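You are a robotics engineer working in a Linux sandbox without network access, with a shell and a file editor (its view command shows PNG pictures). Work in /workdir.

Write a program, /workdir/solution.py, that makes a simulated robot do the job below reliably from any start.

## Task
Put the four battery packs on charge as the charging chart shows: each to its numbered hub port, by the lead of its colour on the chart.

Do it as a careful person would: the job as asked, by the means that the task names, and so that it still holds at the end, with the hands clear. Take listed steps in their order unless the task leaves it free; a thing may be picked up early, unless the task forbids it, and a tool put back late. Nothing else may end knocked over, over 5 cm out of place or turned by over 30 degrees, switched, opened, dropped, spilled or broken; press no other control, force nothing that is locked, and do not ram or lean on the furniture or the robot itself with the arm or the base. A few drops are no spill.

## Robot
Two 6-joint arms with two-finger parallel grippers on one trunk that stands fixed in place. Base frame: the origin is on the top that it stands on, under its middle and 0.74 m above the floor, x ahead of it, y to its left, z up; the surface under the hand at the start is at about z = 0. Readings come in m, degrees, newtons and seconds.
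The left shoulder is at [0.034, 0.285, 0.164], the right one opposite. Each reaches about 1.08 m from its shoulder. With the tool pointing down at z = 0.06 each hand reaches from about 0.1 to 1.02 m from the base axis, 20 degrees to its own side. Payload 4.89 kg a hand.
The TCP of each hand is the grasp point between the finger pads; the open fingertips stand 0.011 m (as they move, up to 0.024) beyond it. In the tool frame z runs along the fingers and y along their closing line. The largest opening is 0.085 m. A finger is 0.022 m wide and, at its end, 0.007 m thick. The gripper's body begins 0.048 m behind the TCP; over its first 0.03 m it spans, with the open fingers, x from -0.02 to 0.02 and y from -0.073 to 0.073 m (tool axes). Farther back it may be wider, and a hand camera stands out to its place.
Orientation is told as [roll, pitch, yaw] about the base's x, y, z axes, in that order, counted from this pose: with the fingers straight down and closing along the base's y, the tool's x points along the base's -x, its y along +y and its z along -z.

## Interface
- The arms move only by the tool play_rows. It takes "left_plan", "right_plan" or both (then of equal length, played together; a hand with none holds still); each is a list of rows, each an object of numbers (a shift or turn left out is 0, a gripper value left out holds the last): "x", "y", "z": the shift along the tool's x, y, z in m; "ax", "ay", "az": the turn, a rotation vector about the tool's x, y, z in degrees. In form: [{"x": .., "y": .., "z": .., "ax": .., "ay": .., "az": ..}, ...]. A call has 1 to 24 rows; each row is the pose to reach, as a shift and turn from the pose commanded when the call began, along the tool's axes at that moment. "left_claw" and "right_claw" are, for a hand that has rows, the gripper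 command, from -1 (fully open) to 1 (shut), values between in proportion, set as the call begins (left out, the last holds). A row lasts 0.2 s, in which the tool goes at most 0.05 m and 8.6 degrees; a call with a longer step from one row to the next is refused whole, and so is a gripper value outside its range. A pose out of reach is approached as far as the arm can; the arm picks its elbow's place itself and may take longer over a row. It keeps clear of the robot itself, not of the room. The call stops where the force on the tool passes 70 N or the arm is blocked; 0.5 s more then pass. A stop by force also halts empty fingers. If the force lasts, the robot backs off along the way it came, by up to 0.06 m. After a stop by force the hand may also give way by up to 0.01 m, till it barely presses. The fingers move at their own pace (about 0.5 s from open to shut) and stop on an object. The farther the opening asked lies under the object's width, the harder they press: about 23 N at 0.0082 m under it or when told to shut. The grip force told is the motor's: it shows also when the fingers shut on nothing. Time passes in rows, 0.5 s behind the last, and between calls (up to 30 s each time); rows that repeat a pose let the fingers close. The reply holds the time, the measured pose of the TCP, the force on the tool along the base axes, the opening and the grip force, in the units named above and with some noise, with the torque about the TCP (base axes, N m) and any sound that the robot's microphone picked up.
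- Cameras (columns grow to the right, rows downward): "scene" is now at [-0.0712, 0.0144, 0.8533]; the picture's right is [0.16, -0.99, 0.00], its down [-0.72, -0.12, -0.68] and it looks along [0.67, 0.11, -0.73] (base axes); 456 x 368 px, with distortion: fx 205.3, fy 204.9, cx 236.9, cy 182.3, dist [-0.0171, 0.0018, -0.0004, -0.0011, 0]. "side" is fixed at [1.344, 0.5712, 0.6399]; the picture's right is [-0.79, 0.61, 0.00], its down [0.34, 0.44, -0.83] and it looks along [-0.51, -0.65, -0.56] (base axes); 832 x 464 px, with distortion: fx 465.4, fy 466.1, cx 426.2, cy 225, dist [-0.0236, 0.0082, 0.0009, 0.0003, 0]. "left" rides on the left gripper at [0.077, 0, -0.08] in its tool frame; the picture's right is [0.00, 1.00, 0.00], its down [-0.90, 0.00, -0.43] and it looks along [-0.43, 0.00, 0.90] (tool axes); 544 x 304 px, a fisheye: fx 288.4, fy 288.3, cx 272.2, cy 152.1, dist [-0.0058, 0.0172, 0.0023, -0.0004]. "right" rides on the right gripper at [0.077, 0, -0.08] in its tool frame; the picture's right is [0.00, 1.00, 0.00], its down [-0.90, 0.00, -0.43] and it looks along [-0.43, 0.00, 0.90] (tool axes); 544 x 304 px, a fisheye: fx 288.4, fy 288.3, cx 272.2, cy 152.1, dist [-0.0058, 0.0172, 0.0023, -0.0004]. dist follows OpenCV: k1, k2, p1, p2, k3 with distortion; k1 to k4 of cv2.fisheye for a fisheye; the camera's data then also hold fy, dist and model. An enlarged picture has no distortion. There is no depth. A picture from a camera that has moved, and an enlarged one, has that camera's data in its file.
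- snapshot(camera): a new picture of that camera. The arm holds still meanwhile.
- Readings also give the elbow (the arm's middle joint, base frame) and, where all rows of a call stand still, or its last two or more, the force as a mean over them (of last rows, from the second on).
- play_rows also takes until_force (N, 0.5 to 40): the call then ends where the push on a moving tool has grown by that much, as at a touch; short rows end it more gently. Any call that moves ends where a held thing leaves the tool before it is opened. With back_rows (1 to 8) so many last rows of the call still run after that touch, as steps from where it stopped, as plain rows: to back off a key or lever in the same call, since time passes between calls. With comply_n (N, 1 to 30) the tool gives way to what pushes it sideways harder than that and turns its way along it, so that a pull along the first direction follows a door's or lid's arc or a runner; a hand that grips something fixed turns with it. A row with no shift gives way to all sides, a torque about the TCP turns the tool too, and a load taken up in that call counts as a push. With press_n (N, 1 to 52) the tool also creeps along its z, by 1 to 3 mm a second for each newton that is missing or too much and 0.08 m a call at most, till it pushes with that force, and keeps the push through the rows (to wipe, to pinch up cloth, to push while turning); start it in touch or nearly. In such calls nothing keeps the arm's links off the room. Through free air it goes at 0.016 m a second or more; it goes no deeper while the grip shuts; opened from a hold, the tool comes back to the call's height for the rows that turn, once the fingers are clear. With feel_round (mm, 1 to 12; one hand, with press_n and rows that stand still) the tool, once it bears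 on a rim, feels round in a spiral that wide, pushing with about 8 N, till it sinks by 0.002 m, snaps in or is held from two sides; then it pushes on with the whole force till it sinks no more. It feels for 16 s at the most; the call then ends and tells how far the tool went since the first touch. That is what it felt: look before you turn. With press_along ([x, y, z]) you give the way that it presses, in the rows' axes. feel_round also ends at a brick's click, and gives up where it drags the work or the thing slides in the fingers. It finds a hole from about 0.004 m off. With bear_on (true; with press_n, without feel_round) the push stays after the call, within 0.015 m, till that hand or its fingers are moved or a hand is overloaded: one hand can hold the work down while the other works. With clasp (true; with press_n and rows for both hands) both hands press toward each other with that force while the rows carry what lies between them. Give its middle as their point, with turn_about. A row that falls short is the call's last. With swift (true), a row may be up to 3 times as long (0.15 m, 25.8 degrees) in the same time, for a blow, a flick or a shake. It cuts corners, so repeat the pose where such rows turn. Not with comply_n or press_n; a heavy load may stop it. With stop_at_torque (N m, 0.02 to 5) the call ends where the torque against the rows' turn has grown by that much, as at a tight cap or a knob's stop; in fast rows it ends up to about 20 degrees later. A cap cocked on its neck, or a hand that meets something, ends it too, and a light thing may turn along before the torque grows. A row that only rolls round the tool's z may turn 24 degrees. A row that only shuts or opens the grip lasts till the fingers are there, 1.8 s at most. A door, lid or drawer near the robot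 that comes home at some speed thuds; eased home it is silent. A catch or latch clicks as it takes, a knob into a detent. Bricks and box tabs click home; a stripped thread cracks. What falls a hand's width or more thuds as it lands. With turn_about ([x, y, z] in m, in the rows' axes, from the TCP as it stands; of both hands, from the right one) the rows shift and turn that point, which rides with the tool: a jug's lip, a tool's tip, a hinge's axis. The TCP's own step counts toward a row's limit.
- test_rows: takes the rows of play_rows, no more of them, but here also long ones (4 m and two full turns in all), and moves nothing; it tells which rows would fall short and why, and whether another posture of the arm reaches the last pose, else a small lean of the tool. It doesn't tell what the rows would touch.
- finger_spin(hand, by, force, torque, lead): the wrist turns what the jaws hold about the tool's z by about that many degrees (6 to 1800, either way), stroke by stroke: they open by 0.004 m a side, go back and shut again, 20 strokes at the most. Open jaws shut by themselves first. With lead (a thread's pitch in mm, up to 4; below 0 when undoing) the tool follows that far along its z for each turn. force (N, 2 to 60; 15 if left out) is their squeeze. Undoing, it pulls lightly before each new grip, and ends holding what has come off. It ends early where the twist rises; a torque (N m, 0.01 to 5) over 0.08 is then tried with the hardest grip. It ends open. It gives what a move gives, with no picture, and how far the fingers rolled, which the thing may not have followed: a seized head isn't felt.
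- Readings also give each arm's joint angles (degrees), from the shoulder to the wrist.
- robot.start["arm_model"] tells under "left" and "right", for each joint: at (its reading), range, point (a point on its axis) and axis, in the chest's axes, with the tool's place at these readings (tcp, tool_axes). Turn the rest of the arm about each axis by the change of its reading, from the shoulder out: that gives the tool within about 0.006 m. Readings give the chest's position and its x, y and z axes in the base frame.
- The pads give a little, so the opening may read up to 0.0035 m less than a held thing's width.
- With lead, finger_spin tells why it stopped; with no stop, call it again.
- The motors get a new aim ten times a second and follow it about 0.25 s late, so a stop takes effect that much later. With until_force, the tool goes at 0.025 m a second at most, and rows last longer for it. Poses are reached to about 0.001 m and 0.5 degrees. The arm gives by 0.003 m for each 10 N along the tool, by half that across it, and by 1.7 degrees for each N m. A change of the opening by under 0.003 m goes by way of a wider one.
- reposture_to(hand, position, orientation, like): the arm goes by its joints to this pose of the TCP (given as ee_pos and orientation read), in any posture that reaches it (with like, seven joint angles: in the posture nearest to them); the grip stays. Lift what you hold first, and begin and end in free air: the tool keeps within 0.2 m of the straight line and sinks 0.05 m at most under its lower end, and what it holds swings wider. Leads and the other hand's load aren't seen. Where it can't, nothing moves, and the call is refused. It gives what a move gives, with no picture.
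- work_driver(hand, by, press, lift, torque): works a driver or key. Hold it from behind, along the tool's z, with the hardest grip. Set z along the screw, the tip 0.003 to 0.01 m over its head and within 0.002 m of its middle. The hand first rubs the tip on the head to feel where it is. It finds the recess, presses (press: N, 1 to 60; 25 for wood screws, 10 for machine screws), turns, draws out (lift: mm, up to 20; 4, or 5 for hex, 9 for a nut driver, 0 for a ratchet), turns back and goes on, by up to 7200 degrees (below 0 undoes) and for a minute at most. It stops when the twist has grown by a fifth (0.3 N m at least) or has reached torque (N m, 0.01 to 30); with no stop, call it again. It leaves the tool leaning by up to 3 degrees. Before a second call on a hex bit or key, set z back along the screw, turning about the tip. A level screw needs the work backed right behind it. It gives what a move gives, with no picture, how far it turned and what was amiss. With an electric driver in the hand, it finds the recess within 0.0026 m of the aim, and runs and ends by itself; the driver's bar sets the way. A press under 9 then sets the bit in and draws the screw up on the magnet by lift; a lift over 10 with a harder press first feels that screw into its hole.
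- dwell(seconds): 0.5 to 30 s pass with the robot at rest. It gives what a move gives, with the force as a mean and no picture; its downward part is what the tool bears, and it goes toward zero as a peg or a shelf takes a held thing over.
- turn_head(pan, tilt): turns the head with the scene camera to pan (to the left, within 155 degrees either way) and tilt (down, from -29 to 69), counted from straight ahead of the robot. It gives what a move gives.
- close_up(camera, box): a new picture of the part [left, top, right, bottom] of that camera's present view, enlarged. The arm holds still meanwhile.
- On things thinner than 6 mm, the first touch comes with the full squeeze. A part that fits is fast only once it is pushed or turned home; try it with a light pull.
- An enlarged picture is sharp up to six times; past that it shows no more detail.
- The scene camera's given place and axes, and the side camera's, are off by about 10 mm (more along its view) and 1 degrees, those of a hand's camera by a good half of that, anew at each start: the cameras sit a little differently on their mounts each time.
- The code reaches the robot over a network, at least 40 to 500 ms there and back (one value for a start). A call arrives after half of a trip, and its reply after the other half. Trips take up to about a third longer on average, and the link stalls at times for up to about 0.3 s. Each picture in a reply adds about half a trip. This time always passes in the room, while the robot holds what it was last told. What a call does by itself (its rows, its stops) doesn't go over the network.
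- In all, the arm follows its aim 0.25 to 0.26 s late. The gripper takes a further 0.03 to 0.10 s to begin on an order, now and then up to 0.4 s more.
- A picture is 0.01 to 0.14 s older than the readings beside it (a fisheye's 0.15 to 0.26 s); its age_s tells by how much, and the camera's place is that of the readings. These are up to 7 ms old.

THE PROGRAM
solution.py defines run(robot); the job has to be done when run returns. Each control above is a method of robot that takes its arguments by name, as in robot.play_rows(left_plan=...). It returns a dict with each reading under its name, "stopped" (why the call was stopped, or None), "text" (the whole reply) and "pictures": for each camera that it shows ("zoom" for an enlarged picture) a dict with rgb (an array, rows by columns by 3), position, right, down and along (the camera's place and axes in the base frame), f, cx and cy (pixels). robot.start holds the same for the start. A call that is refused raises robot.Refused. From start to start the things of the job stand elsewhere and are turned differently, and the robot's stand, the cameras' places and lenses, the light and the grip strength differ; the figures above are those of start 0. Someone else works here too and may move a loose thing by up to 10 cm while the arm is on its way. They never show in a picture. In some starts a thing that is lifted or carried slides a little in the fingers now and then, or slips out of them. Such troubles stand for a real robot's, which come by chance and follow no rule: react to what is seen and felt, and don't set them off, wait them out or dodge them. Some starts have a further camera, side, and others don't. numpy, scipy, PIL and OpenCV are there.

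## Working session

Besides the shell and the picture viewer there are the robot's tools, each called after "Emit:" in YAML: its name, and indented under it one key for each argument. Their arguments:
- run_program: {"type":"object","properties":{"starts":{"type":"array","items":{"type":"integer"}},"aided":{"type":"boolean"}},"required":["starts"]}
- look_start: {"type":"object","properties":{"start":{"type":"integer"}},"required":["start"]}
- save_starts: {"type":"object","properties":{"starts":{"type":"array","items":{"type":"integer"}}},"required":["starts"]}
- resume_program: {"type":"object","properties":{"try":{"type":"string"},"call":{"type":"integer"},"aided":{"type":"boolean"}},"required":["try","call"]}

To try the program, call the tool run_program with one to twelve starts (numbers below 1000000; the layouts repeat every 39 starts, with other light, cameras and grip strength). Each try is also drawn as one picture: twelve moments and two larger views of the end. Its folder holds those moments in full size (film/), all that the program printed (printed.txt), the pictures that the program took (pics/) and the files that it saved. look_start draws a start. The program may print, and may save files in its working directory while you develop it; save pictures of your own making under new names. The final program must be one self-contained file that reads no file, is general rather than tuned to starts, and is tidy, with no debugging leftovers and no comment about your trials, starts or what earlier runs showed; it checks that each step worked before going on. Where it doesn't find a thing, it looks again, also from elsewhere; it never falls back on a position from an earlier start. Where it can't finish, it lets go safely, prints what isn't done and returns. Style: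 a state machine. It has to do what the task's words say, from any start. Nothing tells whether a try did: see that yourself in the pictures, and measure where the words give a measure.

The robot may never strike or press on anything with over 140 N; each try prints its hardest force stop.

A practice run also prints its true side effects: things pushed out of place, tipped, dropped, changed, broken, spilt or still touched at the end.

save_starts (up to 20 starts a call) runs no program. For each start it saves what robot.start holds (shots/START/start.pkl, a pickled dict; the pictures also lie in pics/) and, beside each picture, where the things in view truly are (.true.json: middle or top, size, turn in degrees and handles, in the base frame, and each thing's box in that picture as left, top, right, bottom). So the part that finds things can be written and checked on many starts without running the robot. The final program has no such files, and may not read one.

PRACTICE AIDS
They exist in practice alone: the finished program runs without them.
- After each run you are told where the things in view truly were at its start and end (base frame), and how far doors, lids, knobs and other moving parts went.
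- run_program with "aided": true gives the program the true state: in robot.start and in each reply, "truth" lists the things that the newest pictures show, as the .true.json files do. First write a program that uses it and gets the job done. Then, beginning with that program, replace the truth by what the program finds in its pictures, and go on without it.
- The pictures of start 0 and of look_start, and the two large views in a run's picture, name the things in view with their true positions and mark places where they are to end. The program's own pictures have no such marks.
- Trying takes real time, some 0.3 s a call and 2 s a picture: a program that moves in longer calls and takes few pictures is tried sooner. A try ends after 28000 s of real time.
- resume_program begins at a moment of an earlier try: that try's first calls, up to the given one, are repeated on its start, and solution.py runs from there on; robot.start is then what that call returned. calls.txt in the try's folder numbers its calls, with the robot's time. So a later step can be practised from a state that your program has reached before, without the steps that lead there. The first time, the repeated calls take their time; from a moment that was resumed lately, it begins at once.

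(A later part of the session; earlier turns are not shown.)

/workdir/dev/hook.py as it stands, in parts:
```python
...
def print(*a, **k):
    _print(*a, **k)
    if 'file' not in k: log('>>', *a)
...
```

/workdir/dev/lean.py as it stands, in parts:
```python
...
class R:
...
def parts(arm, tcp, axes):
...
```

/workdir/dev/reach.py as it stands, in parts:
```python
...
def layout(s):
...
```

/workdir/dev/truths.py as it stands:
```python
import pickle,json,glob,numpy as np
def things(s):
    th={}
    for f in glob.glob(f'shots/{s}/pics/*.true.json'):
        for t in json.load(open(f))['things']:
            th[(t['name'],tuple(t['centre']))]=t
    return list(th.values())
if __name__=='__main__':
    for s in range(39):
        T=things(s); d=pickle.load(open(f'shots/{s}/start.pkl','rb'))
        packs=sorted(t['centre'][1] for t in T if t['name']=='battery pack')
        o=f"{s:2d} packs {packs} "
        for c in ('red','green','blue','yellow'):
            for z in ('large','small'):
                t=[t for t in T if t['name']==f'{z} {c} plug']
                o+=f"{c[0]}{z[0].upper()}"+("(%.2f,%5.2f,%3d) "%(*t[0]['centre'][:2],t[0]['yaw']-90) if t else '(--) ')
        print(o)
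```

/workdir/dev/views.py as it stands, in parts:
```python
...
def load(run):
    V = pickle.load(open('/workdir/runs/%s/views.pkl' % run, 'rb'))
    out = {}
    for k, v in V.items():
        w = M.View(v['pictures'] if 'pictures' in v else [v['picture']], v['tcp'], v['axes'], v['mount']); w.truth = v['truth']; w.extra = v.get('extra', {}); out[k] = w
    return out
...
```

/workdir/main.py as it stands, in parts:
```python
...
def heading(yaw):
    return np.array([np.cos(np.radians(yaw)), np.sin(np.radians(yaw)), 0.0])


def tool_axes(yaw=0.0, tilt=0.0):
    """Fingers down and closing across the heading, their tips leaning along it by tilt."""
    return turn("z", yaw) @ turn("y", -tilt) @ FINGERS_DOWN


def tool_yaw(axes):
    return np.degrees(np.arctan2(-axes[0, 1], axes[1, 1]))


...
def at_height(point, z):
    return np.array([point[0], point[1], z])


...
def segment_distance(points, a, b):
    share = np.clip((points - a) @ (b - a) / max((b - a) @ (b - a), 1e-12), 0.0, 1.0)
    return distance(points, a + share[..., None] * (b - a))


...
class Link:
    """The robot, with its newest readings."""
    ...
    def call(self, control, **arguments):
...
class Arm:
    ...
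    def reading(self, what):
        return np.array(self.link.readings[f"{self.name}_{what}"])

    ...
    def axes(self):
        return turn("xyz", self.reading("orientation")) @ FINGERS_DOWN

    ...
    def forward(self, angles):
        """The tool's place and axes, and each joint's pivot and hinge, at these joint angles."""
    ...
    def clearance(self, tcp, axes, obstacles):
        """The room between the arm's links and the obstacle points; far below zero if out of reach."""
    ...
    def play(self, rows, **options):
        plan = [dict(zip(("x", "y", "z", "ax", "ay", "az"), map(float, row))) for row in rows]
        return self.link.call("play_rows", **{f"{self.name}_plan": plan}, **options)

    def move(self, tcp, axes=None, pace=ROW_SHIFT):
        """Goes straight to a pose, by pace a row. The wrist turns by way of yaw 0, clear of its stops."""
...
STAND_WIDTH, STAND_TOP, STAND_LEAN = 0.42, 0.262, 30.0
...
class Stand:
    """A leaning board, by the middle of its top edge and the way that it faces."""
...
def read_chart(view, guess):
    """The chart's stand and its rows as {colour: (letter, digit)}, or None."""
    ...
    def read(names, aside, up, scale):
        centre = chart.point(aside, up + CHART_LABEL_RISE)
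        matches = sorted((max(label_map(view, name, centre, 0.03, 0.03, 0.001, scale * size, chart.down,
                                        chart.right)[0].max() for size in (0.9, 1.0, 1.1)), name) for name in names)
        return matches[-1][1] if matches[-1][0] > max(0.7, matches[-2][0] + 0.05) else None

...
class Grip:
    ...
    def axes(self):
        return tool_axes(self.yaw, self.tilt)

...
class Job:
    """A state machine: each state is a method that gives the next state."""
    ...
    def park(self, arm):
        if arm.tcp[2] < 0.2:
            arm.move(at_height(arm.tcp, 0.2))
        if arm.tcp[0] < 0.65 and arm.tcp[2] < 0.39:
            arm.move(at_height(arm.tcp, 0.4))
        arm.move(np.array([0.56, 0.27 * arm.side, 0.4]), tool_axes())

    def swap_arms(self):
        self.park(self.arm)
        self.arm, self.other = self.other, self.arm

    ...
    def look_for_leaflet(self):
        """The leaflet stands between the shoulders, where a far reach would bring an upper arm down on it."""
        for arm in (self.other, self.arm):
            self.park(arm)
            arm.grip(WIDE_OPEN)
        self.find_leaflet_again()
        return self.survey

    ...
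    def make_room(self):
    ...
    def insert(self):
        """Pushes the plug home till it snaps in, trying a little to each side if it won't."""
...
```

```bash
cd /workdir && ls runs/016_start24 && cat dev/views.py && head -c 5000 runs/016_start24/log.txt; echo; sed -n '/\[14[0-9] t=/,/\[190/p' runs/016_start24/log.txt | head -60; sed -n 160,190p runs/016_start24/calls.txt | cut -c1-250
```

```text
calls.txt
film
film.png
log.txt
pics
printed.txt
solution.py
views.pkl
import pickle, sys, cv2, numpy as np
sys.path.insert(0, '/workdir')
import main as M
def load(run):
    V = pickle.load(open('/workdir/runs/%s/views.pkl' % run, 'rb'))
    out = {}
    for k, v in V.items():
        w = M.View(v['pictures'] if 'pictures' in v else [v['picture']], v['tcp'], v['axes'], v['mount']); w.truth = v['truth']; w.extra = v.get('extra', {}); out[k] = w
    return out
def true_plugs(v):
    out = {}
    for n, t in v.truth.items():
        if n.endswith('plug'):
            z, col, _ = n.split(); k = M.LARGE if z == 'large' else M.SMALL
            out[col, k] = M.Plug(col, k, np.array(t['centre']) + M.heading(t['yaw'] - 90) * (k.tip[0] - 0.008) / 2, M.wrap(t['yaw'] - 90))
    return out
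def mont(imgs, cols, name='/workdir/tmp/a.png', labels=None):
    imgs = [np.ascontiguousarray(np.clip(i, 0, 255).astype(np.uint8)) for i in imgs]
    h = max(i.shape[0] for i in imgs); w = max(i.shape[1] for i in imgs)
    rows = -(-len(imgs) // cols); out = np.zeros((rows * h, cols * w, 3), np.uint8)
    for n, i in enumerate(imgs):
        if i.ndim == 2: i = np.dstack([i] * 3)
        i = i.copy()
        if labels: cv2.putText(i, str(labels[n]), (3, 13), 0, 0.45, (255, 255, 0), 1)
        out[n // cols * h:n // cols * h + i.shape[0], n % cols * w:n % cols * w + i.shape[1]] = i
    cv2.imwrite(name, out[..., ::-1])
if __name__ == '__main__':
    V = load(sys.argv[1]); cols = int(sys.argv[2]); scale = float(sys.argv[3])
    keys = [k for k in V if any(p in k for p in sys.argv[4:])]
    mont([cv2.resize(V[k].pictures[0]['rgb'], None, fx=scale, fy=scale, interpolation=cv2.INTER_AREA) for k in keys], cols, labels=keys)
    print(keys)
[0 t=0] look_for_leaflet right
       Stand(top=array([ 0.2309, -0.054 ,  0.262 ]), yaw=np.float64(179.5))
[9 t=10] survey right
       [ 0.7097 -0.0499  0.06  ] -0.01681577020068867 [ 0.006  -0.0013 -0.0057 -0.0126 -0.0005 -0.0013] {'A': array([ 0.6953, -0.3599]), 'B': array([ 0.6953, -0.2498]), 'C': array([0.6949, 0.1505]), 'D': array([0.6946, 0.26  ])}
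[32 t=52] read_plan right
>> chart: pack A by the green lead to port 2, pack B by the red lead to port 4, pack C by the yellow lead to port 3, pack D by the blue lead to port 6
[37 t=67] survey left
       [ 0.7099 -0.05    0.06  ] 0.06858664642699315 [ 0.0069  0.0064 -0.0012  0.0015  0.0005 -0.0119] {'A': array([ 0.6953, -0.3599]), 'B': array([ 0.6953, -0.2498]), 'C': array([0.6952, 0.1503]), 'D': array([0.6949, 0.2601])}
[61 t=106] assign_sockets left
[62 t=117] make_room right
      push 70 [-26.1  -1.4 -44.9] 4 from [ 0.2494 -0.0542  0.2959] went [-26.   -1.1 -44.9] F [0.2 0.  0.5] False gap 0.085
       Stand(top=array([0.2741, 0.0836, 0.262 ]), yaw=np.float64(183.5))
[81 t=150] overview right
      loose ['bL 0.883 0.039 31 m0.87', 'bS 0.782 0.130 35 m0.83', 'gL 0.821 -0.119 20 m0.92', 'gS 0.861 -0.237 20 m0.83', 'rL 0.960 -0.304 -33 m0.88', 'rS 0.891 -0.407 -33 m0.84', 'yL 0.887 0.090 19 m0.87', 'yS 0.843 0.201 22 m0.80'] latched [] cpu 1.3
[86 t=154] check_crossings right
[86 t=154] choose right
      W 0 course 7.4 gLr gSr rLr(3.0) rSr bSl ySl yLl bLl(3.3) W 0 -> inspect bL [0.8699 0.04   0.0045] cpu 18.2
[86 t=154] inspect right
      bL [0.8821 0.0388 0.0045] yaw 31.9 m0.89 true [0.8826 0.0384 0.005 ] yaw 32 tilt 90 z [0.0, 0.009] | grip back 0.006 yaw 32 tilt 28 w 0.016 raised 0.001 draw 0.000 shift to [0.8699 0.04   0.0045]
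[89 t=177] grasp right
      push 94 [ -0.  -0. -20.] 3 from [0.8784 0.0358 0.0414] went [  0.1   1.2 -15.1] F [-0.1  0.3  1. ] True gap 0.0263
      gap 0.0162 41.9 offset [ 0.0041  0.     -0.0224]
[96 t=196] lift right
[98 t=198] carry right
[99 t=200] lay_down right
      push 100 [ -0.   -0.  -40.9] 3 from [0.8659 0.0399 0.0631] went [  0.6   0.7 -36.1] F [-0.2 -0.2  0.5] True gap 0.0162
[100 t=203] release right
      push 102 [ 0.  0. 16.] 6 from [0.8662 0.0401 0.0267] went [ 0.3  0.1 16. ] F [0.2 0.3 0. ] False gap 0.0245
[105 t=209] overview right
      socket bL dy 0.21 None true [0.8687 0.0392 0.005 ] yaw 18 tilt 90 z [0.0, 0.009]
      loose ['bL 0.868 0.040 17 m0.86', 'bS 0.783 0.130 35 m0.84', 'gL 0.821 -0.119 20 m0.91', 'gS 0.861 -0.237 20 m0.83', 'rL 0.959 -0.304 -34 m0.89', 'rS 0.890 -0.407 -33 m0.85', 'yL 0.887 0.090 19 m0.87', 'yS 0.844 0.201 24 m0.80'] latched [] cpu 1.5
[110 t=213] check_crossings right
[110 t=213] choose right
      W 0 course 4.7 gLr gSr rLr(3.0) rSr bSl ySl yLl bLl W 0 -> inspect gL False cpu 12.1
[110 t=213] inspect right
      gL [ 0.8204 -0.1193  0.0045] yaw 19.2 m0.88 true [ 0.8207 -0.1198  0.005 ] yaw 19 tilt 90 z [0.0, 0.009] | grip back 0.006 yaw 19 tilt 10 w 0.016 raised 0.001 draw 0.000 direct
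[113 t=229] grasp right
      push 118 [ -0.  -0. -20.] 3 from [ 0.8229 -0.1193  0.0415] went [  0.4   0.  -16.4] F [ 0.3 -0.3  0.7] True gap 0.0264
      gap 0.0159 41.5 offset [-0.0025  0.     -0.0218]
[120 t=239] lift right
[122 t=241] carry right
[123 t=242] insert right
      ! 127 play_rows stopped in row 11 (right hand): touch ['heard: snap']
      push 127 [-20.5  -0.   -0. ] 16 from [ 0.7609 -0.1044  0.0499] went [-13.9   0.1   0. ] F [ 0.1  0.8 -0.4] True gap 0.0159
[127 t=248] release right
      push 129 [ 0.  0. 16.] 6 from [ 0.7464 -0.1033  0.049 ] went [-0.1 -0.4 16.5] F [ 0.1  1.  -0.1] False gap 0.0239
[132 t=253] overview right
      socket bL dy 0.21 None true [0.8687 0.0392 0.005 ] yaw 18 tilt 90 z [0.0, 0.009]
      socket gL dy 0.07 [ 0.3 -0.1] yaw -0.1 m0.89 true [ 0.7448 -0.104   0.028 ] yaw 0 tilt 89 z [0.023, 0.033]
      loose ['bL 0.869 0.040 17 m0.85', 'bS 0.782 0.131 35 m0.84', 'gS 0.860 -0.237 19 m0.83', 'rL 0.959 -0.304 -33 m0.88', 'rS 0.890 -0.406 -33 m0.84', 'yL 0.886 0.090 18 m0.86', 'yS 0.843 0.202 22 m0.80'] latched ['gL'] cpu 1.3
[137 t=256] check_crossings right
[137 t=256] choose right
      W 0 course 4.9 gSr rLr(3.0) rSr bSl ySl yLl bLl W 0 -> inspect gS False cpu 8.8
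[137 t=256] inspect right
      gS [ 0.8601 -0.2366  0.0045] yaw 19.2 m0.87 true [ 0.8605 -0.2372  0.004 ] yaw 19 tilt 90 z [0.0, 0.009] | grip back 0.004 yaw 19 tilt 10 w 0.013 raised 0.001 draw 0.000 direct
[140 t=269] grasp right
      push 144 [ -0.  -0. -20.] 3 from [ 0.8598 -0.2368  0.0413] went [  0.7  -0.4 -15.6] F [-1.5  0.1 -0.3] True gap 0.0219
      gap 0.0127 41.5 offset [-0.0004  0.     -0.0222]
[146 t=278] lift right
[148 t=280] carry right
[149 t=282] insert right
      ! 154 play_rows stopped in row 10 (right hand): touch ['heard: snap']
      push 154 [-18.  -0.  -0.] 16 from [ 0.7557 -0.3598  0.0508] went [-12.6  -0.6  -0.5] F [ 1.1  0.  -0.3] True gap 0.0127
[154 t=288] release right
      push 156 [ 0.  0. 16.] 6 from [ 0.7431 -0.3605  0.0501] went [-0.2  0.4 1
[140 t=269] grasp right
      push 144 [ -0.  -0. -20.] 3 from [ 0.8598 -0.2368  0.0413] went [  0.7  -0.4 -15.6] F [-1.5  0.1 -0.3] True gap 0.0219
      gap 0.0127 41.5 offset [-0.0004  0.     -0.0222]
[146 t=278] lift right
[148 t=280] carry right
[149 t=282] insert right
      ! 154 play_rows stopped in row 10 (right hand): touch ['heard: snap']
      push 154 [-18.  -0.  -0.] 16 from [ 0.7557 -0.3598  0.0508] went [-12.6  -0.6  -0.5] F [ 1.1  0.  -0.3] True gap 0.0127
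[154 t=288] release right
      push 156 [ 0.  0. 16.] 6 from [ 0.7431 -0.3605  0.0501] went [-0.2  0.4 16. ] F [-0.3  0.   0.1] False gap 0.0207
[159 t=294] overview right
      socket bL dy 0.21 None true [0.8687 0.0392 0.005 ] yaw 18 tilt 90 z [0.0, 0.009]
      socket gL dy 0.06 [ 1.3 -0.6] yaw 0.1 m0.89 true [ 0.7448 -0.104   0.028 ] yaw 0 tilt 90 z [0.023, 0.033]
      socket gS dy -0.19 [-0.1  0.2] yaw 0.3 m0.79 true [ 0.7435 -0.36    0.028 ] yaw 0 tilt 90 z [0.024, 0.032]
      loose ['bL 0.869 0.040 17 m0.84', 'bS 0.783 0.131 35 m0.84', 'rL 0.959 -0.304 -33 m0.88', 'rS 0.890 -0.406 -33 m0.85', 'yL 0.887 0.090 19 m0.86', 'yS 0.844 0.202 22 m0.80'] latched ['gL', 'gS'] cpu 1.5
[164 t=297] check_crossings right
[164 t=297] choose right
      W 0 course 5.0 rLr(3.0) rSr bSl ySl yLl bLl W 0 -> inspect rL False cpu 9.5
[164 t=297] inspect right
      rL [ 0.9592 -0.3042  0.0045] yaw -33.6 m0.88 true [ 0.9596 -0.3044  0.005 ] yaw -34 tilt 90 z [0.0, 0.009] | grip back 0.006 yaw -34 tilt 10 w 0.016 raised 0.001 draw 0.000 direct
[167 t=312] grasp right
      ! 169 play_rows  ['the right upper arm leant on something, up to 34 N']
>> grasp: the right arm met something
[169 t=315] recover right
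      ! 170 play_rows  ['the right upper arm leant on something, up to 34 N']
      ! 171 play_rows  ['the right upper arm leant on something, up to 27 N']
      push 171 [ 0.  0. 16.] 6 from [ 0.9613 -0.3074  0.0574] went [ 0.6  0.7 14.9] F [0.5 0.2 0.4] False gap 0.0337
      ! 172 play_rows  ['the right upper arm leant on something, up to 23 N']
      ! 173 play_rows  ['the right upper arm leant on something, up to 21 N']
>> recover: the right arm met something
[173 t=319] recover right
      ! 174 play_rows  ['the right upper arm leant on something, up to 17 N']
      ! 175 play_rows  ['the right upper arm leant on something, up to 17 N']
      push 176 [ 0.  0. 16.] 6 from [ 0.9632 -0.3072  0.0882] went [-3.2  2.7 12.5] F [-0.8 -0.2  2. ] False gap 0.0853
[179 t=326] overview right
      socket bL dy 0.21 None true [0.8687 0.0392 0.005 ] yaw 18 tilt 90 z [0.0, 0.009]
      socket gL dy 0.06 [ 0.9 -0.5] yaw 0.2 m0.90 true [ 0.7448 -0.104   0.028 ] yaw 0 tilt 90 z [0.023, 0.033]
      socket gS dy -0.19 [ 0.1 -0.2] yaw -1.5 m0.79 true [ 0.7435 -0.36    0.028 ] yaw 0 tilt 90 z [0.024, 0.032]
      socket rL dy 0.14 None true [ 0.9596 -0.3044  0.005 ] yaw -34 tilt 90 z [0.0, 0.009]
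      loose ['bL 0.868 0.039 18 m0.86', 'bS 0.783 0.131 35 m0.84', 'rL 0.959 -0.304 -33 m0.88', 'rS 0.890 -0.407 -33 m0.85', 'yL 0.887 0.089 19 m0.88', 'yS 0.843 0.201 21 m0.80'] latched ['gL', 'gS'] cpu 1.2
[184 t=330] check_crossings right
[184 t=330] choose right
      W 0 course 5.0 rLr(3.0) rSr bSl ySl yLl bLl W 0 -> inspect rL False cpu 8.6
[184 t=330] inspect right
      ! 185 play_rows stopped in row 7 (right hand): the arm was blocked (upper arm on something outside) ['the right upper arm leant on something, up to 61 N']
>> inspect: stopped in row 7 (right hand): the arm was blocked (upper arm on something outside); the commanded pose is now the measured one
[185 t=342] recover right
[185 t=342] overview right
      ! 186 play_rows  ['the right upper arm leant on something, up to 35 N']
      ! 187 play_rows  ['the right upper arm leant on something, up to 35 N']
>> overview: the right arm met something
[187 t=345] recover right
[187 t=345] overview right
      socket bL dy 0.21 None true [0.8687 0.0392 0.005 ] yaw 18 tilt 90 z [0.0, 0.009]
      socket gL dy 0.07 [ 1.2 -0.6] yaw -0.2 m0.89 true [ 0.7448 -0.104   0.028 ] yaw 0 tilt 90 z [0.023, 0.033]
      socket gS dy -0.19 [-0.2 -0.9] yaw 0.3 m0.79 true [ 0.7435 -0.36    0.028 ] yaw 0 tilt 90 z [0.024, 0.032]
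      socket rL dy 0.14 None true [ 0.9596 -0.3044  0.005 ] yaw -34 tilt 90 z [0.0, 0.009]
      loose ['bL 0.869 0.040 17 m0.85', 'bS 0.783 0.130 35 m0.84', 'rL 0.960 -0.304 -33 m0.88', 'rS 0.890 -0.407 -33 m0.85', 'yL 0.887 0.090 18 m0.88', 'yS 0.844 0.201 22 m0.81'] latched ['gL', 'gS'] cpu 1.4
[192 t=348] check_crossings right
[192 t=348] choose right
160 294.3 s play_rows
161 296.3 s play_rows
162 297.4 s dwell
163 297.4 s close_up
164 297.6 s close_up
165 310.4 s play_rows
166 311.5 s dwell
167 311.6 s close_up
168 313.1 s play_rows
169 314.7 s play_rows
170 315.7 s play_rows
171 317.3 s play_rows
172 318.4 s play_rows
173 319.2 s play_rows
174 320.0 s play_rows
175 321.6 s play_rows
176 322.4 s play_rows
177 323.2 s play_rows
178 324.0 s play_rows
179 326.1 s play_rows
180 327.7 s play_rows
181 329.3 s play_rows
182 330.3 s dwell
183 330.4 s close_up
184 330.5 s close_up
185 342.4 s play_rows
186 343.2 s play_rows
187 345.2 s play_rows
188 345.9 s play_rows
189 346.7 s play_rows
190 347.8 s dwell
```

```bash
cd /workdir && cat > tmp/t_lean.py <<'E'
import sys; sys.path.insert(0,'/workdir/dev')
from lean import *
for run, s, name, tcp, yaw, tilt in [('016_start24',24,'right',(.9613,-.3074,.0574),-34,10), ('016_start9',9,'right',(.969,-.292,.055),-40,10), ('016_start9',9,'left',(.924,.212,.115),0,0), ('016_start31',31,'left',(.9,.1,.05),0,10), ('016_start14',14,'left',(.81,-.1,.2),0,10)]:
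    arm = Arm(Link(R(s)), name); V = load(run); rd = None
    for k in V:
        if 'read_plan' in k: rd = rd or read_chart(V[k], Stand(np.array([.41, -.05, STAND_TOP]), 0.0))
    a, sh, ue, el, wr, err = parts(arm, np.array(tcp), tool_axes(yaw, tilt))
    print(run, 'j', a, 'sh', sh, 'ue', ue, 'el', el, 'wr', wr, 'err %.4f' % err)
    print('   chart', rd and rd[0]); 
    T = {}
    for k in V: T.update(V[k].truth)
    for n, t in T.items():
        if 'plug' not in n and 'lead' not in n and 'pack' not in n: print('      ', n, t)
    for nm, st in (('chart', rd[0]), ('leaflet', Stand(np.array([.277, -.085*arm.side, .262]), 180.))):
        P = st.points; print('   ', nm, [round(float(segment_distance(P, a_, b_).min()), 3) for a_, b_ in ((sh, ue), (ue, el), (el, wr))], P[np.argmin(segment_distance(P, sh, ue))], P[np.argmin(segment_distance(P, ue, el))])
E
python tmp/t_lean.py
```

```text
016_start24 j [  0.132  63.944  36.233 108.479  95.595  33.729] sh [ 0.06  -0.282  0.164] ue [ 0.442 -0.281  0.351] el [ 0.442 -0.412  0.351] wr [ 0.828 -0.411  0.281] err 0.0000
   chart Stand(top=array([ 0.414, -0.025,  0.262]), yaw=np.float64(-0.9631492375836175))
       charging chart {'name': 'charging chart', 'centre': [0.465, -0.022, 0.133], 'size': [0.42, 0.193, 0.265], 'yaw': 88.0, 'tilt': 0, 'foot_top_z': [0.0, 0.265]}
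       leaflet {'name': 'leaflet', 'centre': [0.176, -0.05, 0.133], 'size': [0.42, 0.193, 0.265], 'yaw': -87.0, 'tilt': 0, 'foot_top_z': [0.0, 0.265]}
       brown snack box left back ear {'name': 'brown snack box left back ear', 'centre': [-0.045, -0.103, 0.002], 'handles': [[-0.055, -0.123, 0.002]], 'moves': 'turns', 'axis': [-1.0, 0.0, 0.0], 'pivot': [-0.044, -0.076, 0.002], 'now': 0.0, 'shut_open': [90.0, 0.0]}
       brown snack box left side {'name': 'brown snack box left side', 'centre': [-0.045, 0.012, 0.002], 'moves': 'turns', 'axis': [0.0, -1.0, 0.0], 'pivot': [-0.068, 0.012, 0.002], 'now': 0.0, 'shut_open': [90.0, 0.0]}
       brown snack box left front ear {'name': 'brown snack box left front ear', 'centre': [-0.045, 0.129, 0.002], 'handles': [[-0.055, 0.152, 0.002]], 'moves': 'turns', 'axis': [1.0, 0.0, 0.0], 'pivot': [-0.044, 0.1, 0.002], 'now': -0.0, 'shut_open': [90.0, 0.0]}
    chart [0.081, 0.105, 0.201] [ 0.41  -0.235  0.262] [ 0.41  -0.235  0.262]
    leaflet [0.157, 0.244, 0.343] [ 0.277 -0.125  0.262] [ 0.277 -0.125  0.262]
016_start9 j [  1.371  67.262  29.767 104.57   96.59   40.944] sh [ 0.057 -0.282  0.164] ue [ 0.449 -0.273  0.328] el [ 0.452 -0.404  0.328] wr [ 0.841 -0.394  0.28 ] err 0.0000
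   chart Stand(top=array([ 0.413, -0.028,  0.262]), yaw=np.float64(-1.4559605878249413))
       charging chart {'name': 'charging chart', 'centre': [0.469, -0.038, 0.133], 'size': [0.42, 0.193, 0.265], 'yaw': 89.0, 'tilt': 0, 'foot_top_z': [0.0, 0.265]}
       leaflet {'name': 'leaflet', 'centre': [0.181, -0.052, 0.133], 'size': [0.42, 0.193, 0.265], 'yaw': -90.0, 'tilt': 0, 'foot_top_z': [0.0, 0.265]}
       brown snack box left back ear {'name': 'brown snack box left back ear', 'centre': [-0.045, -0.103, 0.002], 'handles': [[-0.055, -0.123, 0.002]], 'moves': 'turns', 'axis': [-1.0, 0.0, 0.0], 'pivot': [-0.044, -0.076, 0.002], 'now': 0.0, 'shut_open': [90.0, 0.0]}
       brown snack box left side {'name': 'brown snack box left side', 'centre': [-0.045, 0.012, 0.002], 'moves': 'turns', 'axis': [0.0, -1.0, 0.0], 'pivot': [-0.068, 0.012, 0.002], 'now': 0.0, 'shut_open': [90.0, 0.0]}
    chart [0.058, 0.085, 0.184] [ 0.408 -0.238  0.262] [ 0.408 -0.238  0.262]
    leaflet [0.152, 0.236, 0.335] [ 0.277 -0.125  0.262] [ 0.277 -0.125  0.262]
016_start9 j [ 4.865 65.53  21.993 87.522 90.002  4.861] sh [0.048 0.282 0.164] ue [0.434 0.25  0.34 ] el [0.445 0.38  0.34 ] wr [0.835 0.347 0.357] err 0.0000
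   chart Stand(top=array([ 0.413, -0.028,  0.262]), yaw=np.float64(-1.4559605878249413))
       charging chart {'name': 'charging chart', 'centre': [0.469, -0.038, 0.133], 'size': [0.42, 0.193, 0.265], 'yaw': 89.0, 'tilt': 0, 'foot_top_z': [0.0, 0.265]}
       leaflet {'name': 'leaflet', 'centre': [0.181, -0.052, 0.133], 'size': [0.42, 0.193, 0.265], 'yaw': -90.0, 'tilt': 0, 'foot_top_z': [0.0, 0.265]}
       brown snack box left back ear {'name': 'brown snack box left back ear', 'centre': [-0.045, -0.103, 0.002], 'handles': [[-0.055, -0.123, 0.002]], 'moves': 'turns', 'axis': [-1.0, 0.0, 0.0], 'pivot': [-0.044, -0.076, 0.002], 'now': 0.0, 'shut_open': [90.0, 0.0]}
       brown snack box left side {'name': 'brown snack box left side', 'centre': [-0.045, 0.012, 0.002], 'moves': 'turns', 'axis': [0.0, -1.0, 0.0], 'pivot': [-0.068, 0.012, 0.002], 'now': 0.0, 'shut_open': [90.0, 0.0]}
    chart [0.096, 0.104, 0.214] [0.418 0.182 0.262] [0.418 0.182 0.262]
    leaflet [0.138, 0.215, 0.315] [0.277 0.125 0.262] [0.277 0.125 0.262]
016_start31 j [ 12.888  60.89   43.784 114.431  92.219  12.698] sh [0.029 0.285 0.164] ue [0.391 0.203 0.371] el [0.42  0.33  0.371] wr [0.79  0.246 0.271] err 0.0001
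   chart Stand(top=array([ 0.414, -0.023,  0.262]), yaw=np.float64(-0.3802132990489915))
       charging chart {'name': 'charging chart', 'centre': [0.468, -0.027, 0.133], 'size': [0.42, 0.193, 0.265], 'yaw': 90.0, 'tilt': 0, 'foot_top_z': [0.0, 0.265]}
       leaflet {'name': 'leaflet', 'centre': [0.181, -0.036, 0.133], 'size': [0.42, 0.193, 0.265], 'yaw': -91.0, 'tilt': 0, 'foot_top_z': [0.0, 0.265]}
       brown snack box left back ear {'name': 'brown snack box left back ear', 'centre': [-0.045, -0.103, 0.002], 'handles': [[-0.055, -0.123, 0.002]], 'moves': 'turns', 'axis': [-1.0, 0.0, 0.0], 'pivot': [-0.044, -0.076, 0.002], 'now': 0.0, 'shut_open': [90.0, 0.0]}
       brown snack box left side {'name': 'brown snack box left side', 'centre': [-0.045, 0.012, 0.002], 'moves': 'turns', 'axis': [0.0, -1.0, 0.0], 'pivot': [-0.068, 0.012, 0.002], 'now': 0.0, 'shut_open': [90.0, 0.0]}
    chart [0.109, 0.113, 0.172] [0.415 0.187 0.262] [0.415 0.187 0.262]
    leaflet [0.113, 0.176, 0.273] [0.277 0.125 0.262] [0.277 0.125 0.262]
016_start14 j [27.524 65.178 13.007 87.077 94.605 27.172] sh [-0.004  0.298  0.164] ue [0.338 0.119 0.343] el [0.399 0.236 0.343] wr [0.739 0.058 0.423] err 0.0001
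   chart Stand(top=array([ 0.413, -0.03 ,  0.262]), yaw=np.float64(-0.016074502606276905))
       charging chart {'name': 'charging chart', 'centre': [0.468, -0.033, 0.133], 'size': [0.42, 0.193, 0.265], 'yaw': 90.0, 'tilt': 0, 'foot_top_z': [0.0, 0.265]}
       leaflet {'name': 'leaflet', 'centre': [0.178, -0.05, 0.133], 'size': [0.42, 0.193, 0.265], 'yaw': -90.0, 'tilt': 0, 'foot_top_z': [0.0, 0.265]}
       brown snack box left back ear {'name': 'brown snack box left back ear', 'centre': [-0.045, -0.103, 0.002], 'handles': [[-0.055, -0.123, 0.002]], 'moves': 'turns', 'axis': [-1.0, 0.0, 0.0], 'pivot': [-0.044, -0.076, 0.002], 'now': 0.0, 'shut_open': [90.0, 0.0]}
       brown snack box left side {'name': 'brown snack box left side', 'centre': [-0.045, 0.012, 0.002], 'moves': 'turns', 'axis': [0.0, -1.0, 0.0], 'pivot': [-0.068, 0.012, 0.002], 'now': 0.0, 'shut_open': [90.0, 0.0]}
    chart [0.11, 0.089, 0.097] [0.413 0.12  0.262] [0.413 0.18  0.262]
    leaflet [0.055, 0.101, 0.183] [0.277 0.125 0.262] [0.277 0.125 0.262]
```

View /workdir/runs/016_start24/film.png

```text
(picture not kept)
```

```bash
cd /workdir && for r in 9 14 31; do echo == $r; grep -n -B7 -A3 "leant" runs/016_start$r/log.txt | grep -v socket | cut -c1-260 | awk 'NR<=48'; grep Stand runs/016_start$r/log.txt; done | cut -c1-240
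```

```text
== 9
85-      loose ['gS 0.780 -0.278 -4 m0.85', 'rL 0.970 -0.292 -40 m0.88', 'rS 0.890 -0.387 -40 m0.88', 'yL 0.936 0.214 33 m0.85', 'yS 0.862 0.313 35 m0.84'] latched ['bL', 'bS', 'gL'] cpu 1.1
86-[227 t=372] check_crossings right
87-[227 t=372] choose right
88-      W 0 course 4.6 gSr rLr(3.0) rSr yLl(0.6) ySl W 0 -> inspect rL [ 0.84   -0.3816  0.0045] cpu 8.5
89-[227 t=372] inspect right
90-      rL [ 0.9692 -0.2919  0.0045] yaw -39.8 m0.88 true [ 0.9696 -0.2925  0.005 ] yaw -40 tilt 90 z [0.0, 0.009] | grip back 0.006 yaw -40 tilt 20 w 0.016 raised 0.001 draw 0.000 shift to [ 0.84   -0.3819  0.0045]
91-[230 t=385] grasp right
92:      ! 232 play_rows  ['the right upper arm leant on something, up to 22 N']
93->> grasp: the right arm met something
94-[232 t=396] recover right
95:      ! 233 play_rows  ['the right upper arm leant on something, up to 23 N']
96:      ! 234 play_rows  ['the right upper arm leant on something, up to 24 N']
97-      push 234 [ 0.  0. 16.] 6 from [ 0.9693 -0.2905  0.0563] went [ 0.4 -0.2 14.3] F [0.6 0.  0.5] False gap 0.0341
98:      ! 235 play_rows  ['the right upper arm leant on something, up to 7 N']
99:      ! 236 play_rows  ['the right upper arm leant on something, up to 7 N']
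100->> recover: the right arm met something
101-[236 t=401] recover right
102-      push 238 [ 0.  0. 16.] 6 from [ 0.9692 -0.2903  0.0847] went [-0.4  0.3 15.9] F [-0.1 -0.8  0.1] False gap 0.0852
--
106-      loose ['gS 0.779 -0.278 -4 m0.86', 'rL 0.970 -0.293 -39 m0.88', 'rS 0.890 -0.387 -40 m0.88', 'yL 0.936 0.213 33 m0.85', 'yS 0.861 0.312 35 m0.84'] latched ['bL', 'bS', 'gL'] cpu 1.1
107-[246 t=410] check_crossings right
108-[246 t=410] choose right
109-      W 0 course 4.6 gSr rLr(3.0) rSr yLl(0.7) ySl W 0 -> inspect rL [ 0.84   -0.3827  0.0045] cpu 8.9
110-[246 t=410] inspect right
111-      rL [ 0.9691 -0.2923  0.0045] yaw -39.6 m0.88 true [ 0.9696 -0.2925  0.005 ] yaw -40 tilt 90 z [0.0, 0.009] | grip back 0.015 yaw -40 tilt 28 w 0.016 raised 0.001 draw 0.000 shift to [ 0.84   -0.3823  0.0045]
112-[249 t=423] grasp right
113:      ! 252 play_rows  ['the right upper arm leant on something, up to 8 N']
114->> grasp: the right arm met something
115-[252 t=439] recover right
116-      push 254 [ 0.  0. 16.] 6 from [ 0.9714 -0.2956  0.0414] went [ 1.8  0.4 16.6] F [ 0.2  0.4 -0.8] False gap 0.0345
--
248-      loose ['yL 0.935 0.211 39 m0.90'] latched ['bL', 'bS', 'gL', 'gS', 'rL', 'rS', 'yS'] cpu 0.8
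249-[437 t=756] check_crossings left
250-[437 t=756] choose left
251-      W 0 course 3.2 yLl(3.0) W 0 -> inspect yL False cpu 2.2
252-[437 t=756] inspect left
253:      ! 438 play_rows  ['the left upper arm leant on something, up to 26 N']
254->> inspect: the left arm met something
255-[438 t=761] recover left
256-[438 t=761] overview left
257:      ! 439 play_rows  ['the left upper arm leant on something, up to 23 N']
258:      ! 440 play_rows  ['the left upper arm leant on something, up to 22 N']
259->> overview: the left arm met something
260-[440 t=764] recover left
261-[440 t=764] overview left
--
268-      loose ['yL 0.935 0.211 39 m0.90'] latched ['bL', 'bS', 'gL', 'gS', 'rL', 'rS', 'yS'] cpu 0.7
269-[445 t=766] check_crossings left
       Stand(top=array([ 0.2393, -0.0395,  0.262 ]), yaw=np.float64(180.0))
       Stand(top=array([0.2785, 0.0884, 0.262 ]), yaw=np.float64(180.0))
       Stand(top=array([ 0.2783, -0.0863,  0.262 ]), yaw=np.float64(180.0))
       Stand(top=array([0.2769, 0.0866, 0.262 ]), yaw=np.float64(180.0))
       Stand(top=array([ 0.2764, -0.0839,  0.262 ]), yaw=np.float64(179.5))
       Stand(top=array([ 0.2343, -0.0497,  0.262 ]), yaw=np.float64(179.5))
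== 14
133-      loose ['bL 0.816 -0.129 57 m0.88', 'gL 0.837 -0.151 89 m0.88', 'gS 0.857 -0.090 79 m0.86', 'rL 0.797 -0.347 49 m0.87', 'yL 0.847 0.269 -64 m0.88'] latched ['bS', 'rS', 'yS'] cpu 1.4
134-[275 t=467] check_crossings left
135:      ! 276 play_rows  ['the left upper arm leant on something, up to 36 N']
136->> check_crossings: the left arm met something
137-[276 t=470] recover left
138-[276 t=470] overview left
139:      ! 277 play_rows  ['the left upper arm leant on something, up to 35 N']
140:      ! 278 play_rows  ['the left upper arm leant on something, up to 32 N']
141->> overview: the left arm met something
142-[278 t=473] recover left
143-[278 t=473] overview left
       Stand(top=array([ 0.2227, -0.0601,  0.262 ]), yaw=np.float64(183.0))
       Stand(top=array([0.2773, 0.0896, 0.262 ]), yaw=np.float64(179.5))
       Stand(top=array([ 0.2759, -0.0869,  0.262 ]), yaw=np.float64(180.0))
       Stand(top=array([0.2756, 0.0858, 0.262 ]), yaw=np.float64(180.0))
       Stand(top=array([ 0.2775, -0.0858,  0.262 ]), yaw=np.float64(180.0))
       Stand(top=array([ 0.2309, -0.0485,  0.262 ]), yaw=np.float64(180.0))
== 31
171-      W 0 course 4.9 bSl(4.2) W 0 -> inspect bS False cpu 2.6
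172-[309 t=546] inspect left
173-      bS [ 0.7976 -0.0304  0.0045] yaw 14.7 m0.86 true [ 0.7985 -0.0301  0.004 ] yaw 15 tilt 90 z [0.0, 0.009] | grip back 0.030 yaw 17 tilt 10 w 0.004 raised 0.000 draw 0.037 shift to [ 0.81   -0.0004  0.0045]
174-[312 t=554] grasp left
175-      push 317 [ -0.  -0. -20.] 3 from [ 0.823  -0.0232  0.0399] went [ -2.6  -1.4 -13.1] F [-0.1 -0.8  0.6] True gap 0.0134
176-      gap 0.0057 31.5 offset [-0.0233  0.0013 -0.0224]
177-[318 t=566] lift left
178:      ! 319 play_rows  ['the left upper arm leant on something, up to 6 N']
179->> lift: the left arm met something
180-[319 t=568] recover left
181:      ! 320 play_rows  ['the left upper arm leant on something, up to 9 N']
182-      push 320 [1. 0. 0.] 20 from [ 0.8549 -0.0137  0.0281] went [ 1.7  0.3 -0.1] F [-5.2 -1.9  2.1] False gap 0.0057
183-[320 t=570] lay_down left
184:      ! 321 play_rows stopped in row 3 (left hand): touch ['the left upper arm leant on something, up to 10 N']
185-      push 321 [-0.  -0.  -6.7] 3 from [ 0.8566 -0.0134  0.028 ] went [ 0.7 -1.1 -0.4] F [-3.8 -0.7  0.9] True gap 0.0057
186:      ! 322 play_rows  ['the left upper arm leant on something, up to 8 N']
187:      ! 323 play_rows  ['the left upper arm leant on something, up to 5 N']
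188-      push 323 [ 0.  0. 16.] 6 from [ 0.8565 -0.0145  0.0286] went [ 0.2  0.6 14.2] F [-0.5  0.3  0.4] False gap 0.014
189-[326 t=579] overview left
       Stand(top=array([ 0.2311, -0.0458,  0.262 ]), yaw=np.float64(179.5))
       Stand(top=array([0.2751, 0.0825, 0.262 ]), yaw=np.float64(180.5))
       Stand(top=array([ 0.2774, -0.0894,  0.262 ]), yaw=np.float64(183.5))
       Stand(top=array([0.2748, 0.0769, 0.262 ]), yaw=np.float64(183.0))
       Stand(top=array([ 0.2694, -0.086 ,  0.262 ]), yaw=np.float64(181.5))
       Stand(top=array([ 0.2304, -0.0468,  0.262 ]), yaw=np.float64(183.0))
```

```bash
cd /workdir && cat > dev/probe.py <<'E'

# ======== practice only: gentle probe of the upper arm's outline against the two stands ========
import pickle
def run(robot):
    job = Job(robot); out = []; known = {}
    def note(r):
        for t in r.get('truth', []): known[t['name']] = t
    note(robot.start)
    def stand(name):
        t = known[name]; yaw = t['yaw'] - 90
        return Stand(at_height(np.array(t['centre']) - heading(yaw) * .056, .262), yaw)
    def step(arm, tcp):
        r = arm.play([arm.axes.T @ (tcp - arm.tcp)])
        return 'leant' in r['text'] or bool(r['stopped']), r
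    def probe(arm, y, what, z=.16):
        ob = np.vstack([stand('charging chart').points, (job.leaflet if what == 'chart' else stand('leaflet')).points])
        xs = [x for x in np.arange(.55, 1.0, .005)]
        ok = [x for x in xs if arm.clearance(np.array([x, y, z]), tool_axes(), ob) > (.04 if what == 'leaflet' else .03)]
        if not ok: return
        x = ok[0]
        while any(abs(x + .005 - o) < 1e-6 for o in ok): x += .005
        try:
            arm.move(np.array([min(x, arm.tcp[0]) - .03, arm.tcp[1], z]), tool_axes()); arm.move(np.array([min(x, arm.tcp[0]), y, z]), tool_axes()); arm.move(np.array([x, y, z]), tool_axes())
        except Trouble as t: print('early', t)
        last = None
        for _ in range(30):
            x += .003 if what == 'chart' else .005
            if arm.clearance(np.array([x, y, z]), tool_axes(), ob) < -.5: break
            free = arm.reading('joint angles')
            hit, r = step(arm, np.array([x, y, z]))
            if hit:
                last = [l for l in r['text'].split('\n') if 'leant' in l]; break
        rec = dict(arm=arm.name, what=what, y=y, x=x, free=free, angles=arm.reading('joint angles'), elbow=arm.reading('elbow'), text=last)
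        step(arm, arm.tcp - .03 * X)
        note(job.link.call('snapshot', camera='scene'))
        rec['truth'] = {n: known[n] for n in ('charging chart', 'leaflet')}; out.append(rec)
        print(arm.name, what, round(y, 3), round(x, 3), rec['angles'], last)
        pickle.dump(out, open('probe.pkl', 'wb'))
    job.look_for_leaflet()
    note(job.link.call('snapshot', camera='scene'))
    if 'charging chart' not in known:
        job.arm.move(np.array([.58, -.07, .28]), tool_axes(0, -35)); note(job.link.call('snapshot', camera='right')); job.park(job.arm)
    for _ in range(2):
        arm = job.arm
        job.park(arm)
        hy = stand('leaflet').top[1]
        for aside in (.40, .33, .26, .19, .1):
            probe(arm, hy + aside * arm.side, 'leaflet')
        job.swap_arms()
    for _ in range(2):
        arm = job.arm; job.make_room(); cy = stand('charging chart').top[1]
        for aside in (.34, .31, .28, .25, .22, .19, .15, .10, .04):
            probe(arm, cy + aside * arm.side, 'chart')
        job.swap_arms()
E
cat main.py dev/probe.py > solution.py; python - <<'E'
import sys; sys.path.insert(0,'/workdir/dev')
from reach import layout
print({s:(layout(s)[0], round(float(layout(s)[1].top[1]),3)) for s in (0,4,9,21,24,32,37,16,19,12)})
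E
```

```text
{0: (-0.05, -0.021), 4: (-0.05, -0.086), 9: (-0.05, -0.05), 21: (0.05, 0.05), 24: (-0.05, -0.05), 32: (-0.1, -0.1), 37: (0.05, 0.088), 16: (0, 0.0), 19: (-0.05, -0.05), 12: (-0.1, -0.167)}
```

Emit:
run_program:
  starts: [0,4,37]
  aided: true

```text
start 0: the program crashed; ended at 50 s after 37 calls; force stops 0; side effects: none; picture: runs/017_start0/film.png
truly, at the start (base frame, m): green lead middle [0.982, -0.126, 0.002]; large green plug middle [0.853, -0.075, 0.005], turned 95.0 degrees; small green plug middle [0.864, -0.199, 0.004], turned 95.0 degrees; red lead middle [0.914, -0.327, 0.002]; large red plug middle [0.777, -0.31, 0.005], turned 110.0 degrees; small red plug middle [0.82, -0.427, 0.004], turned 110.0 degrees; yellow lead middle [0.978, 0.205, 0.002]; large yellow plug middle [0.843, 0.233, 0.005], turned 52.0 degrees; small yellow plug middle [0.92, 0.33, 0.004], turned 52.0 degrees; blue lead middle [0.92, 0.066, 0.002]; large blue plug middle [0.801, -0.003, 0.005], turned 93.0 degrees; small blue plug middle [0.794, 0.12, 0.004], turned 93.0 degrees; battery pack middle [0.66, 0.15, 0.028], turned 90.0 degrees; charging chart middle [0.471, -0.021, 0.133], turned 92.0 degrees; battery pack middle [0.66, 0.26, 0.028], turned 90.0 degrees; battery pack middle [0.66, -0.25, 0.028], turned 90.0 degrees
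truly, at the end (base frame, m): green lead middle [0.982, -0.126, 0.002]; large green plug middle [0.853, -0.075, 0.005], turned 95.0 degrees; small green plug middle [0.864, -0.199, 0.004], turned 95.0 degrees; red lead middle [0.914, -0.327, 0.002]; large red plug middle [0.777, -0.31, 0.005], turned 110.0 degrees; small red plug middle [0.82, -0.427, 0.004], turned 110.0 degrees; yellow lead middle [0.978, 0.205, 0.002]; large yellow plug middle [0.843, 0.233, 0.005], turned 52.0 degrees; small yellow plug middle [0.92, 0.33, 0.004], turned 52.0 degrees; blue lead middle [0.92, 0.066, 0.002]; large blue plug middle [0.801, -0.003, 0.005], turned 93.0 degrees; small blue plug middle [0.794, 0.12, 0.004], turned 93.0 degrees; battery pack middle [0.66, 0.26, 0.028], turned 90.0 degrees; battery pack middle [0.66, 0.15, 0.028], turned 90.0 degrees; battery pack middle [0.66, -0.25, 0.028], turned 90.0 degrees; battery pack middle [0.66, -0.36, 0.028], turned 90.0 degrees
right leaflet -0.15 0.85 [ 9.5 51.4  0.  42.6 94.1 89.7  9.9] ['the right upper arm leant on something, up to 7 N']
Traceback (most recent call last):
  File "solution.py", line 1466, in run
    probe(arm, hy + aside * arm.side, 'leaflet')
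    ~~~~~^^^^^^^^^^^^^^^^^^^^^^^^^^^^^^^^^^^^^^^
  File "solution.py", line 1451, in probe
    rec = dict(arm=arm.name, what=what, y=y, x=x, free=free, angles=arm.reading('joint angles'), elbow=arm.reading('elbow'), text=last)
                                                       ^^^^
UnboundLocalError: cannot access local variable 'free' where it is not associated with a value

start 4: the program crashed; ended at 48 s after 37 calls; force stops 0; side effects: none; picture: runs/017_start4/film.png
truly, at the start (base frame, m): green lead middle [0.941, -0.096, 0.002]; large green plug middle [0.813, -0.096, 0.005], turned 127.0 degrees; small green plug middle [0.855, -0.214, 0.004], turned 117.0 degrees; red lead middle [0.96, -0.363, 0.002]; large red plug middle [0.865, -0.263, 0.005], turned 70.0 degrees; small red plug middle [0.823, -0.379, 0.004], turned 70.0 degrees; yellow lead middle [0.899, 0.345, 0.002]; large yellow plug middle [0.798, 0.251, 0.005], turned 106.0 degrees; small yellow plug middle [0.763, 0.37, 0.004], turned 106.0 degrees; blue lead middle [0.975, 0.041, 0.003]; large blue plug middle [0.905, -0.095, 0.005], turned 132.0 degrees; small blue plug middle [0.839, 0.045, 0.004], turned 117.0 degrees; battery pack middle [0.66, 0.26, 0.028], turned 90.0 degrees; battery pack middle [0.66, 0.15, 0.028], turned 90.0 degrees; charging chart middle [0.47, -0.086, 0.133], turned 91.0 degrees; battery pack middle [0.66, -0.25, 0.028], turned 90.0 degrees
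truly, at the end (base frame, m): green lead middle [0.941, -0.096, 0.002]; large green plug middle [0.813, -0.096, 0.005], turned 127.0 degrees; small green plug middle [0.855, -0.214, 0.004], turned 117.0 degrees; red lead middle [0.96, -0.363, 0.002]; large red plug middle [0.865, -0.263, 0.005], turned 70.0 degrees; small red plug middle [0.823, -0.379, 0.004], turned 70.0 degrees; yellow lead middle [0.899, 0.345, 0.002]; large yellow plug middle [0.798, 0.251, 0.005], turned 106.0 degrees; small yellow plug middle [0.763, 0.37, 0.004], turned 106.0 degrees; blue lead middle [0.975, 0.041, 0.003]; large blue plug middle [0.905, -0.095, 0.005], turned 132.0 degrees; small blue plug middle [0.839, 0.045, 0.004], turned 117.0 degrees; battery pack middle [0.66, 0.26, 0.028], turned 90.0 degrees; battery pack middle [0.66, 0.15, 0.028], turned 90.0 degrees; charging chart middle [0.47, -0.086, 0.133], turned 91.0 degrees; battery pack middle [0.66, -0.25, 0.028], turned 90.0 degrees
right leaflet -0.15 0.85 [ 9.5 51.2  0.  43.  94.6 89.6  9.1] ['the right upper arm leant on something, up to 4 N']
Traceback (most recent call last):
  File "solution.py", line 1466, in run
    probe(arm, hy + aside * arm.side, 'leaflet')
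    ~~~~~^^^^^^^^^^^^^^^^^^^^^^^^^^^^^^^^^^^^^^^
  File "solution.py", line 1451, in probe
    rec = dict(arm=arm.name, what=what, y=y, x=x, free=free, angles=arm.reading('joint angles'), elbow=arm.reading('elbow'), text=last)
                                                       ^^^^
UnboundLocalError: cannot access local variable 'free' where it is not associated with a value

start 37: the program crashed; ended at 23 s after 14 calls; force stops 0; side effects: none; picture: runs/017_start37/film.png
truly, at the start (base frame, m): green lead middle [0.929, -0.048, 0.002]; large green plug middle [0.801, -0.003, 0.005], turned 96.0 degrees; small green plug middle [0.812, -0.119, 0.004], turned 96.0 degrees; red lead middle [0.983, -0.231, 0.002]; large red plug middle [0.866, -0.157, 0.005], turned 84.0 degrees; small red plug middle [0.854, -0.28, 0.004], turned 84.0 degrees; yellow lead middle [0.937, 0.369, 0.002]; large yellow plug middle [0.815, 0.305, 0.005], turned 91.0 degrees; small yellow plug middle [0.813, 0.429, 0.004], turned 91.0 degrees; blue lead middle [0.962, 0.093, 0.002]; large blue plug middle [0.832, 0.125, 0.005], turned 55.0 degrees; small blue plug middle [0.874, 0.168, 0.004], turned 74.0 degrees; charging chart middle [0.469, 0.088, 0.133], turned 90.0 degrees; battery pack middle [0.66, -0.15, 0.028], turned 90.0 degrees; battery pack middle [0.66, -0.26, 0.028], turned 90.0 degrees; battery pack middle [0.66, 0.25, 0.028], turned 90.0 degrees
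truly, at the end (base frame, m): green lead middle [0.929, -0.048, 0.002]; large green plug middle [0.801, -0.003, 0.005], turned 96.0 degrees; small green plug middle [0.812, -0.119, 0.004], turned 96.0 degrees; red lead middle [0.983, -0.231, 0.002]; large red plug middle [0.866, -0.157, 0.005], turned 84.0 degrees; small red plug middle [0.854, -0.28, 0.004], turned 84.0 degrees; yellow lead middle [0.937, 0.369, 0.002]; large yellow plug middle [0.815, 0.305, 0.005], turned 91.0 degrees; small yellow plug middle [0.813, 0.429, 0.004], turned 91.0 degrees; blue lead middle [0.962, 0.093, 0.002]; large blue plug middle [0.832, 0.125, 0.005], turned 55.0 degrees; small blue plug middle [0.874, 0.168, 0.004], turned 74.0 degrees; battery pack middle [0.66, -0.26, 0.028], turned 90.0 degrees; battery pack middle [0.66, -0.15, 0.028], turned 90.0 degrees; charging chart middle [0.469, 0.088, 0.133], turned 90.0 degrees; battery pack middle [0.66, 0.25, 0.028], turned 90.0 degrees
Traceback (most recent call last):
  File "solution.py", line 1466, in run
    probe(arm, hy + aside * arm.side, 'leaflet')
    ~~~~~^^^^^^^^^^^^^^^^^^^^^^^^^^^^^^^^^^^^^^^
  File "solution.py", line 1451, in probe
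    rec = dict(arm=arm.name, what=what, y=y, x=x, free=free, angles=arm.reading('joint angles'), elbow=arm.reading('elbow'), text=last)
                                                       ^^^^
UnboundLocalError: cannot access local variable 'free' where it is not associated with a value
```

```bash
cd /workdir && python - <<'E'
s=open('dev/probe.py').read()
s=s.replace("""    def probe(arm, y, what, z=.16):""","""    def room(arm, tcp, ob):
        axes = tool_axes(); angles = arm.rest.copy(); angles[-1] += arm.side * np.radians(-tool_yaw(arm.rest_axes))
        for _ in range(60):
            place, rotation, pivots, hinges = arm.forward(angles)
            error = np.r_[tcp - place, 0.3 * Rotation.from_matrix(axes @ rotation.T).as_rotvec()]
            if np.linalg.norm(error) < 3e-4: break
            J = np.vstack([np.cross(hinges, place - pivots).T, 0.3 * hinges.T])
            st = J.T @ np.linalg.solve(J @ J.T + 1e-4 * np.eye(6), error)
            angles = np.clip(angles + st * min(1.0, 0.3 / np.abs(st).max()), *arm.limits.T)
        else: return -1
        if angles[2] < np.radians(10): return -1
        sh, el = pivots[1:3]; ue = el + hinges[1] * ((sh - el) @ hinges[1])
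        return min(segment_distance(ob, sh + .3 * (ue - sh), ue).min(), segment_distance(ob, ue, el).min())
    def probe(arm, y, what, z=.16):""")
s=s.replace("ok = [x for x in xs if arm.clearance(np.array([x, y, z]), tool_axes(), ob) > (.04 if what == 'leaflet' else .03)]","ok = [x for x in xs if room(arm, np.array([x, y, z]), ob) > .108]")
s=s.replace("if arm.clearance(np.array([x, y, z]), tool_axes(), ob) < -.5: break","if room(arm, np.array([x, y, z]), ob) < -.5: break")
s=s.replace("        last = None\n","        last = free = None\n").replace("for _ in range(30):","for _ in range(45):")
s=s.replace("for aside in (.40, .33, .26, .19, .1):","for aside in (.42, .34, .26, .18):")
s=s.replace("""        arm = job.arm; job.make_room(); cy""","""        arm = job.arm; job.make_room(); cy""").replace("for aside in (.34, .31, .28, .25, .22, .19, .15, .10, .04):","for aside in (.38, .34, .31, .28, .25, .22, .19, .15, .10, .04):")
s=s.replace("z=.16","z=.12")
open('dev/probe.py','w').write(s)
E
cat main.py dev/probe.py > solution.py
```

```text
(no output)
```

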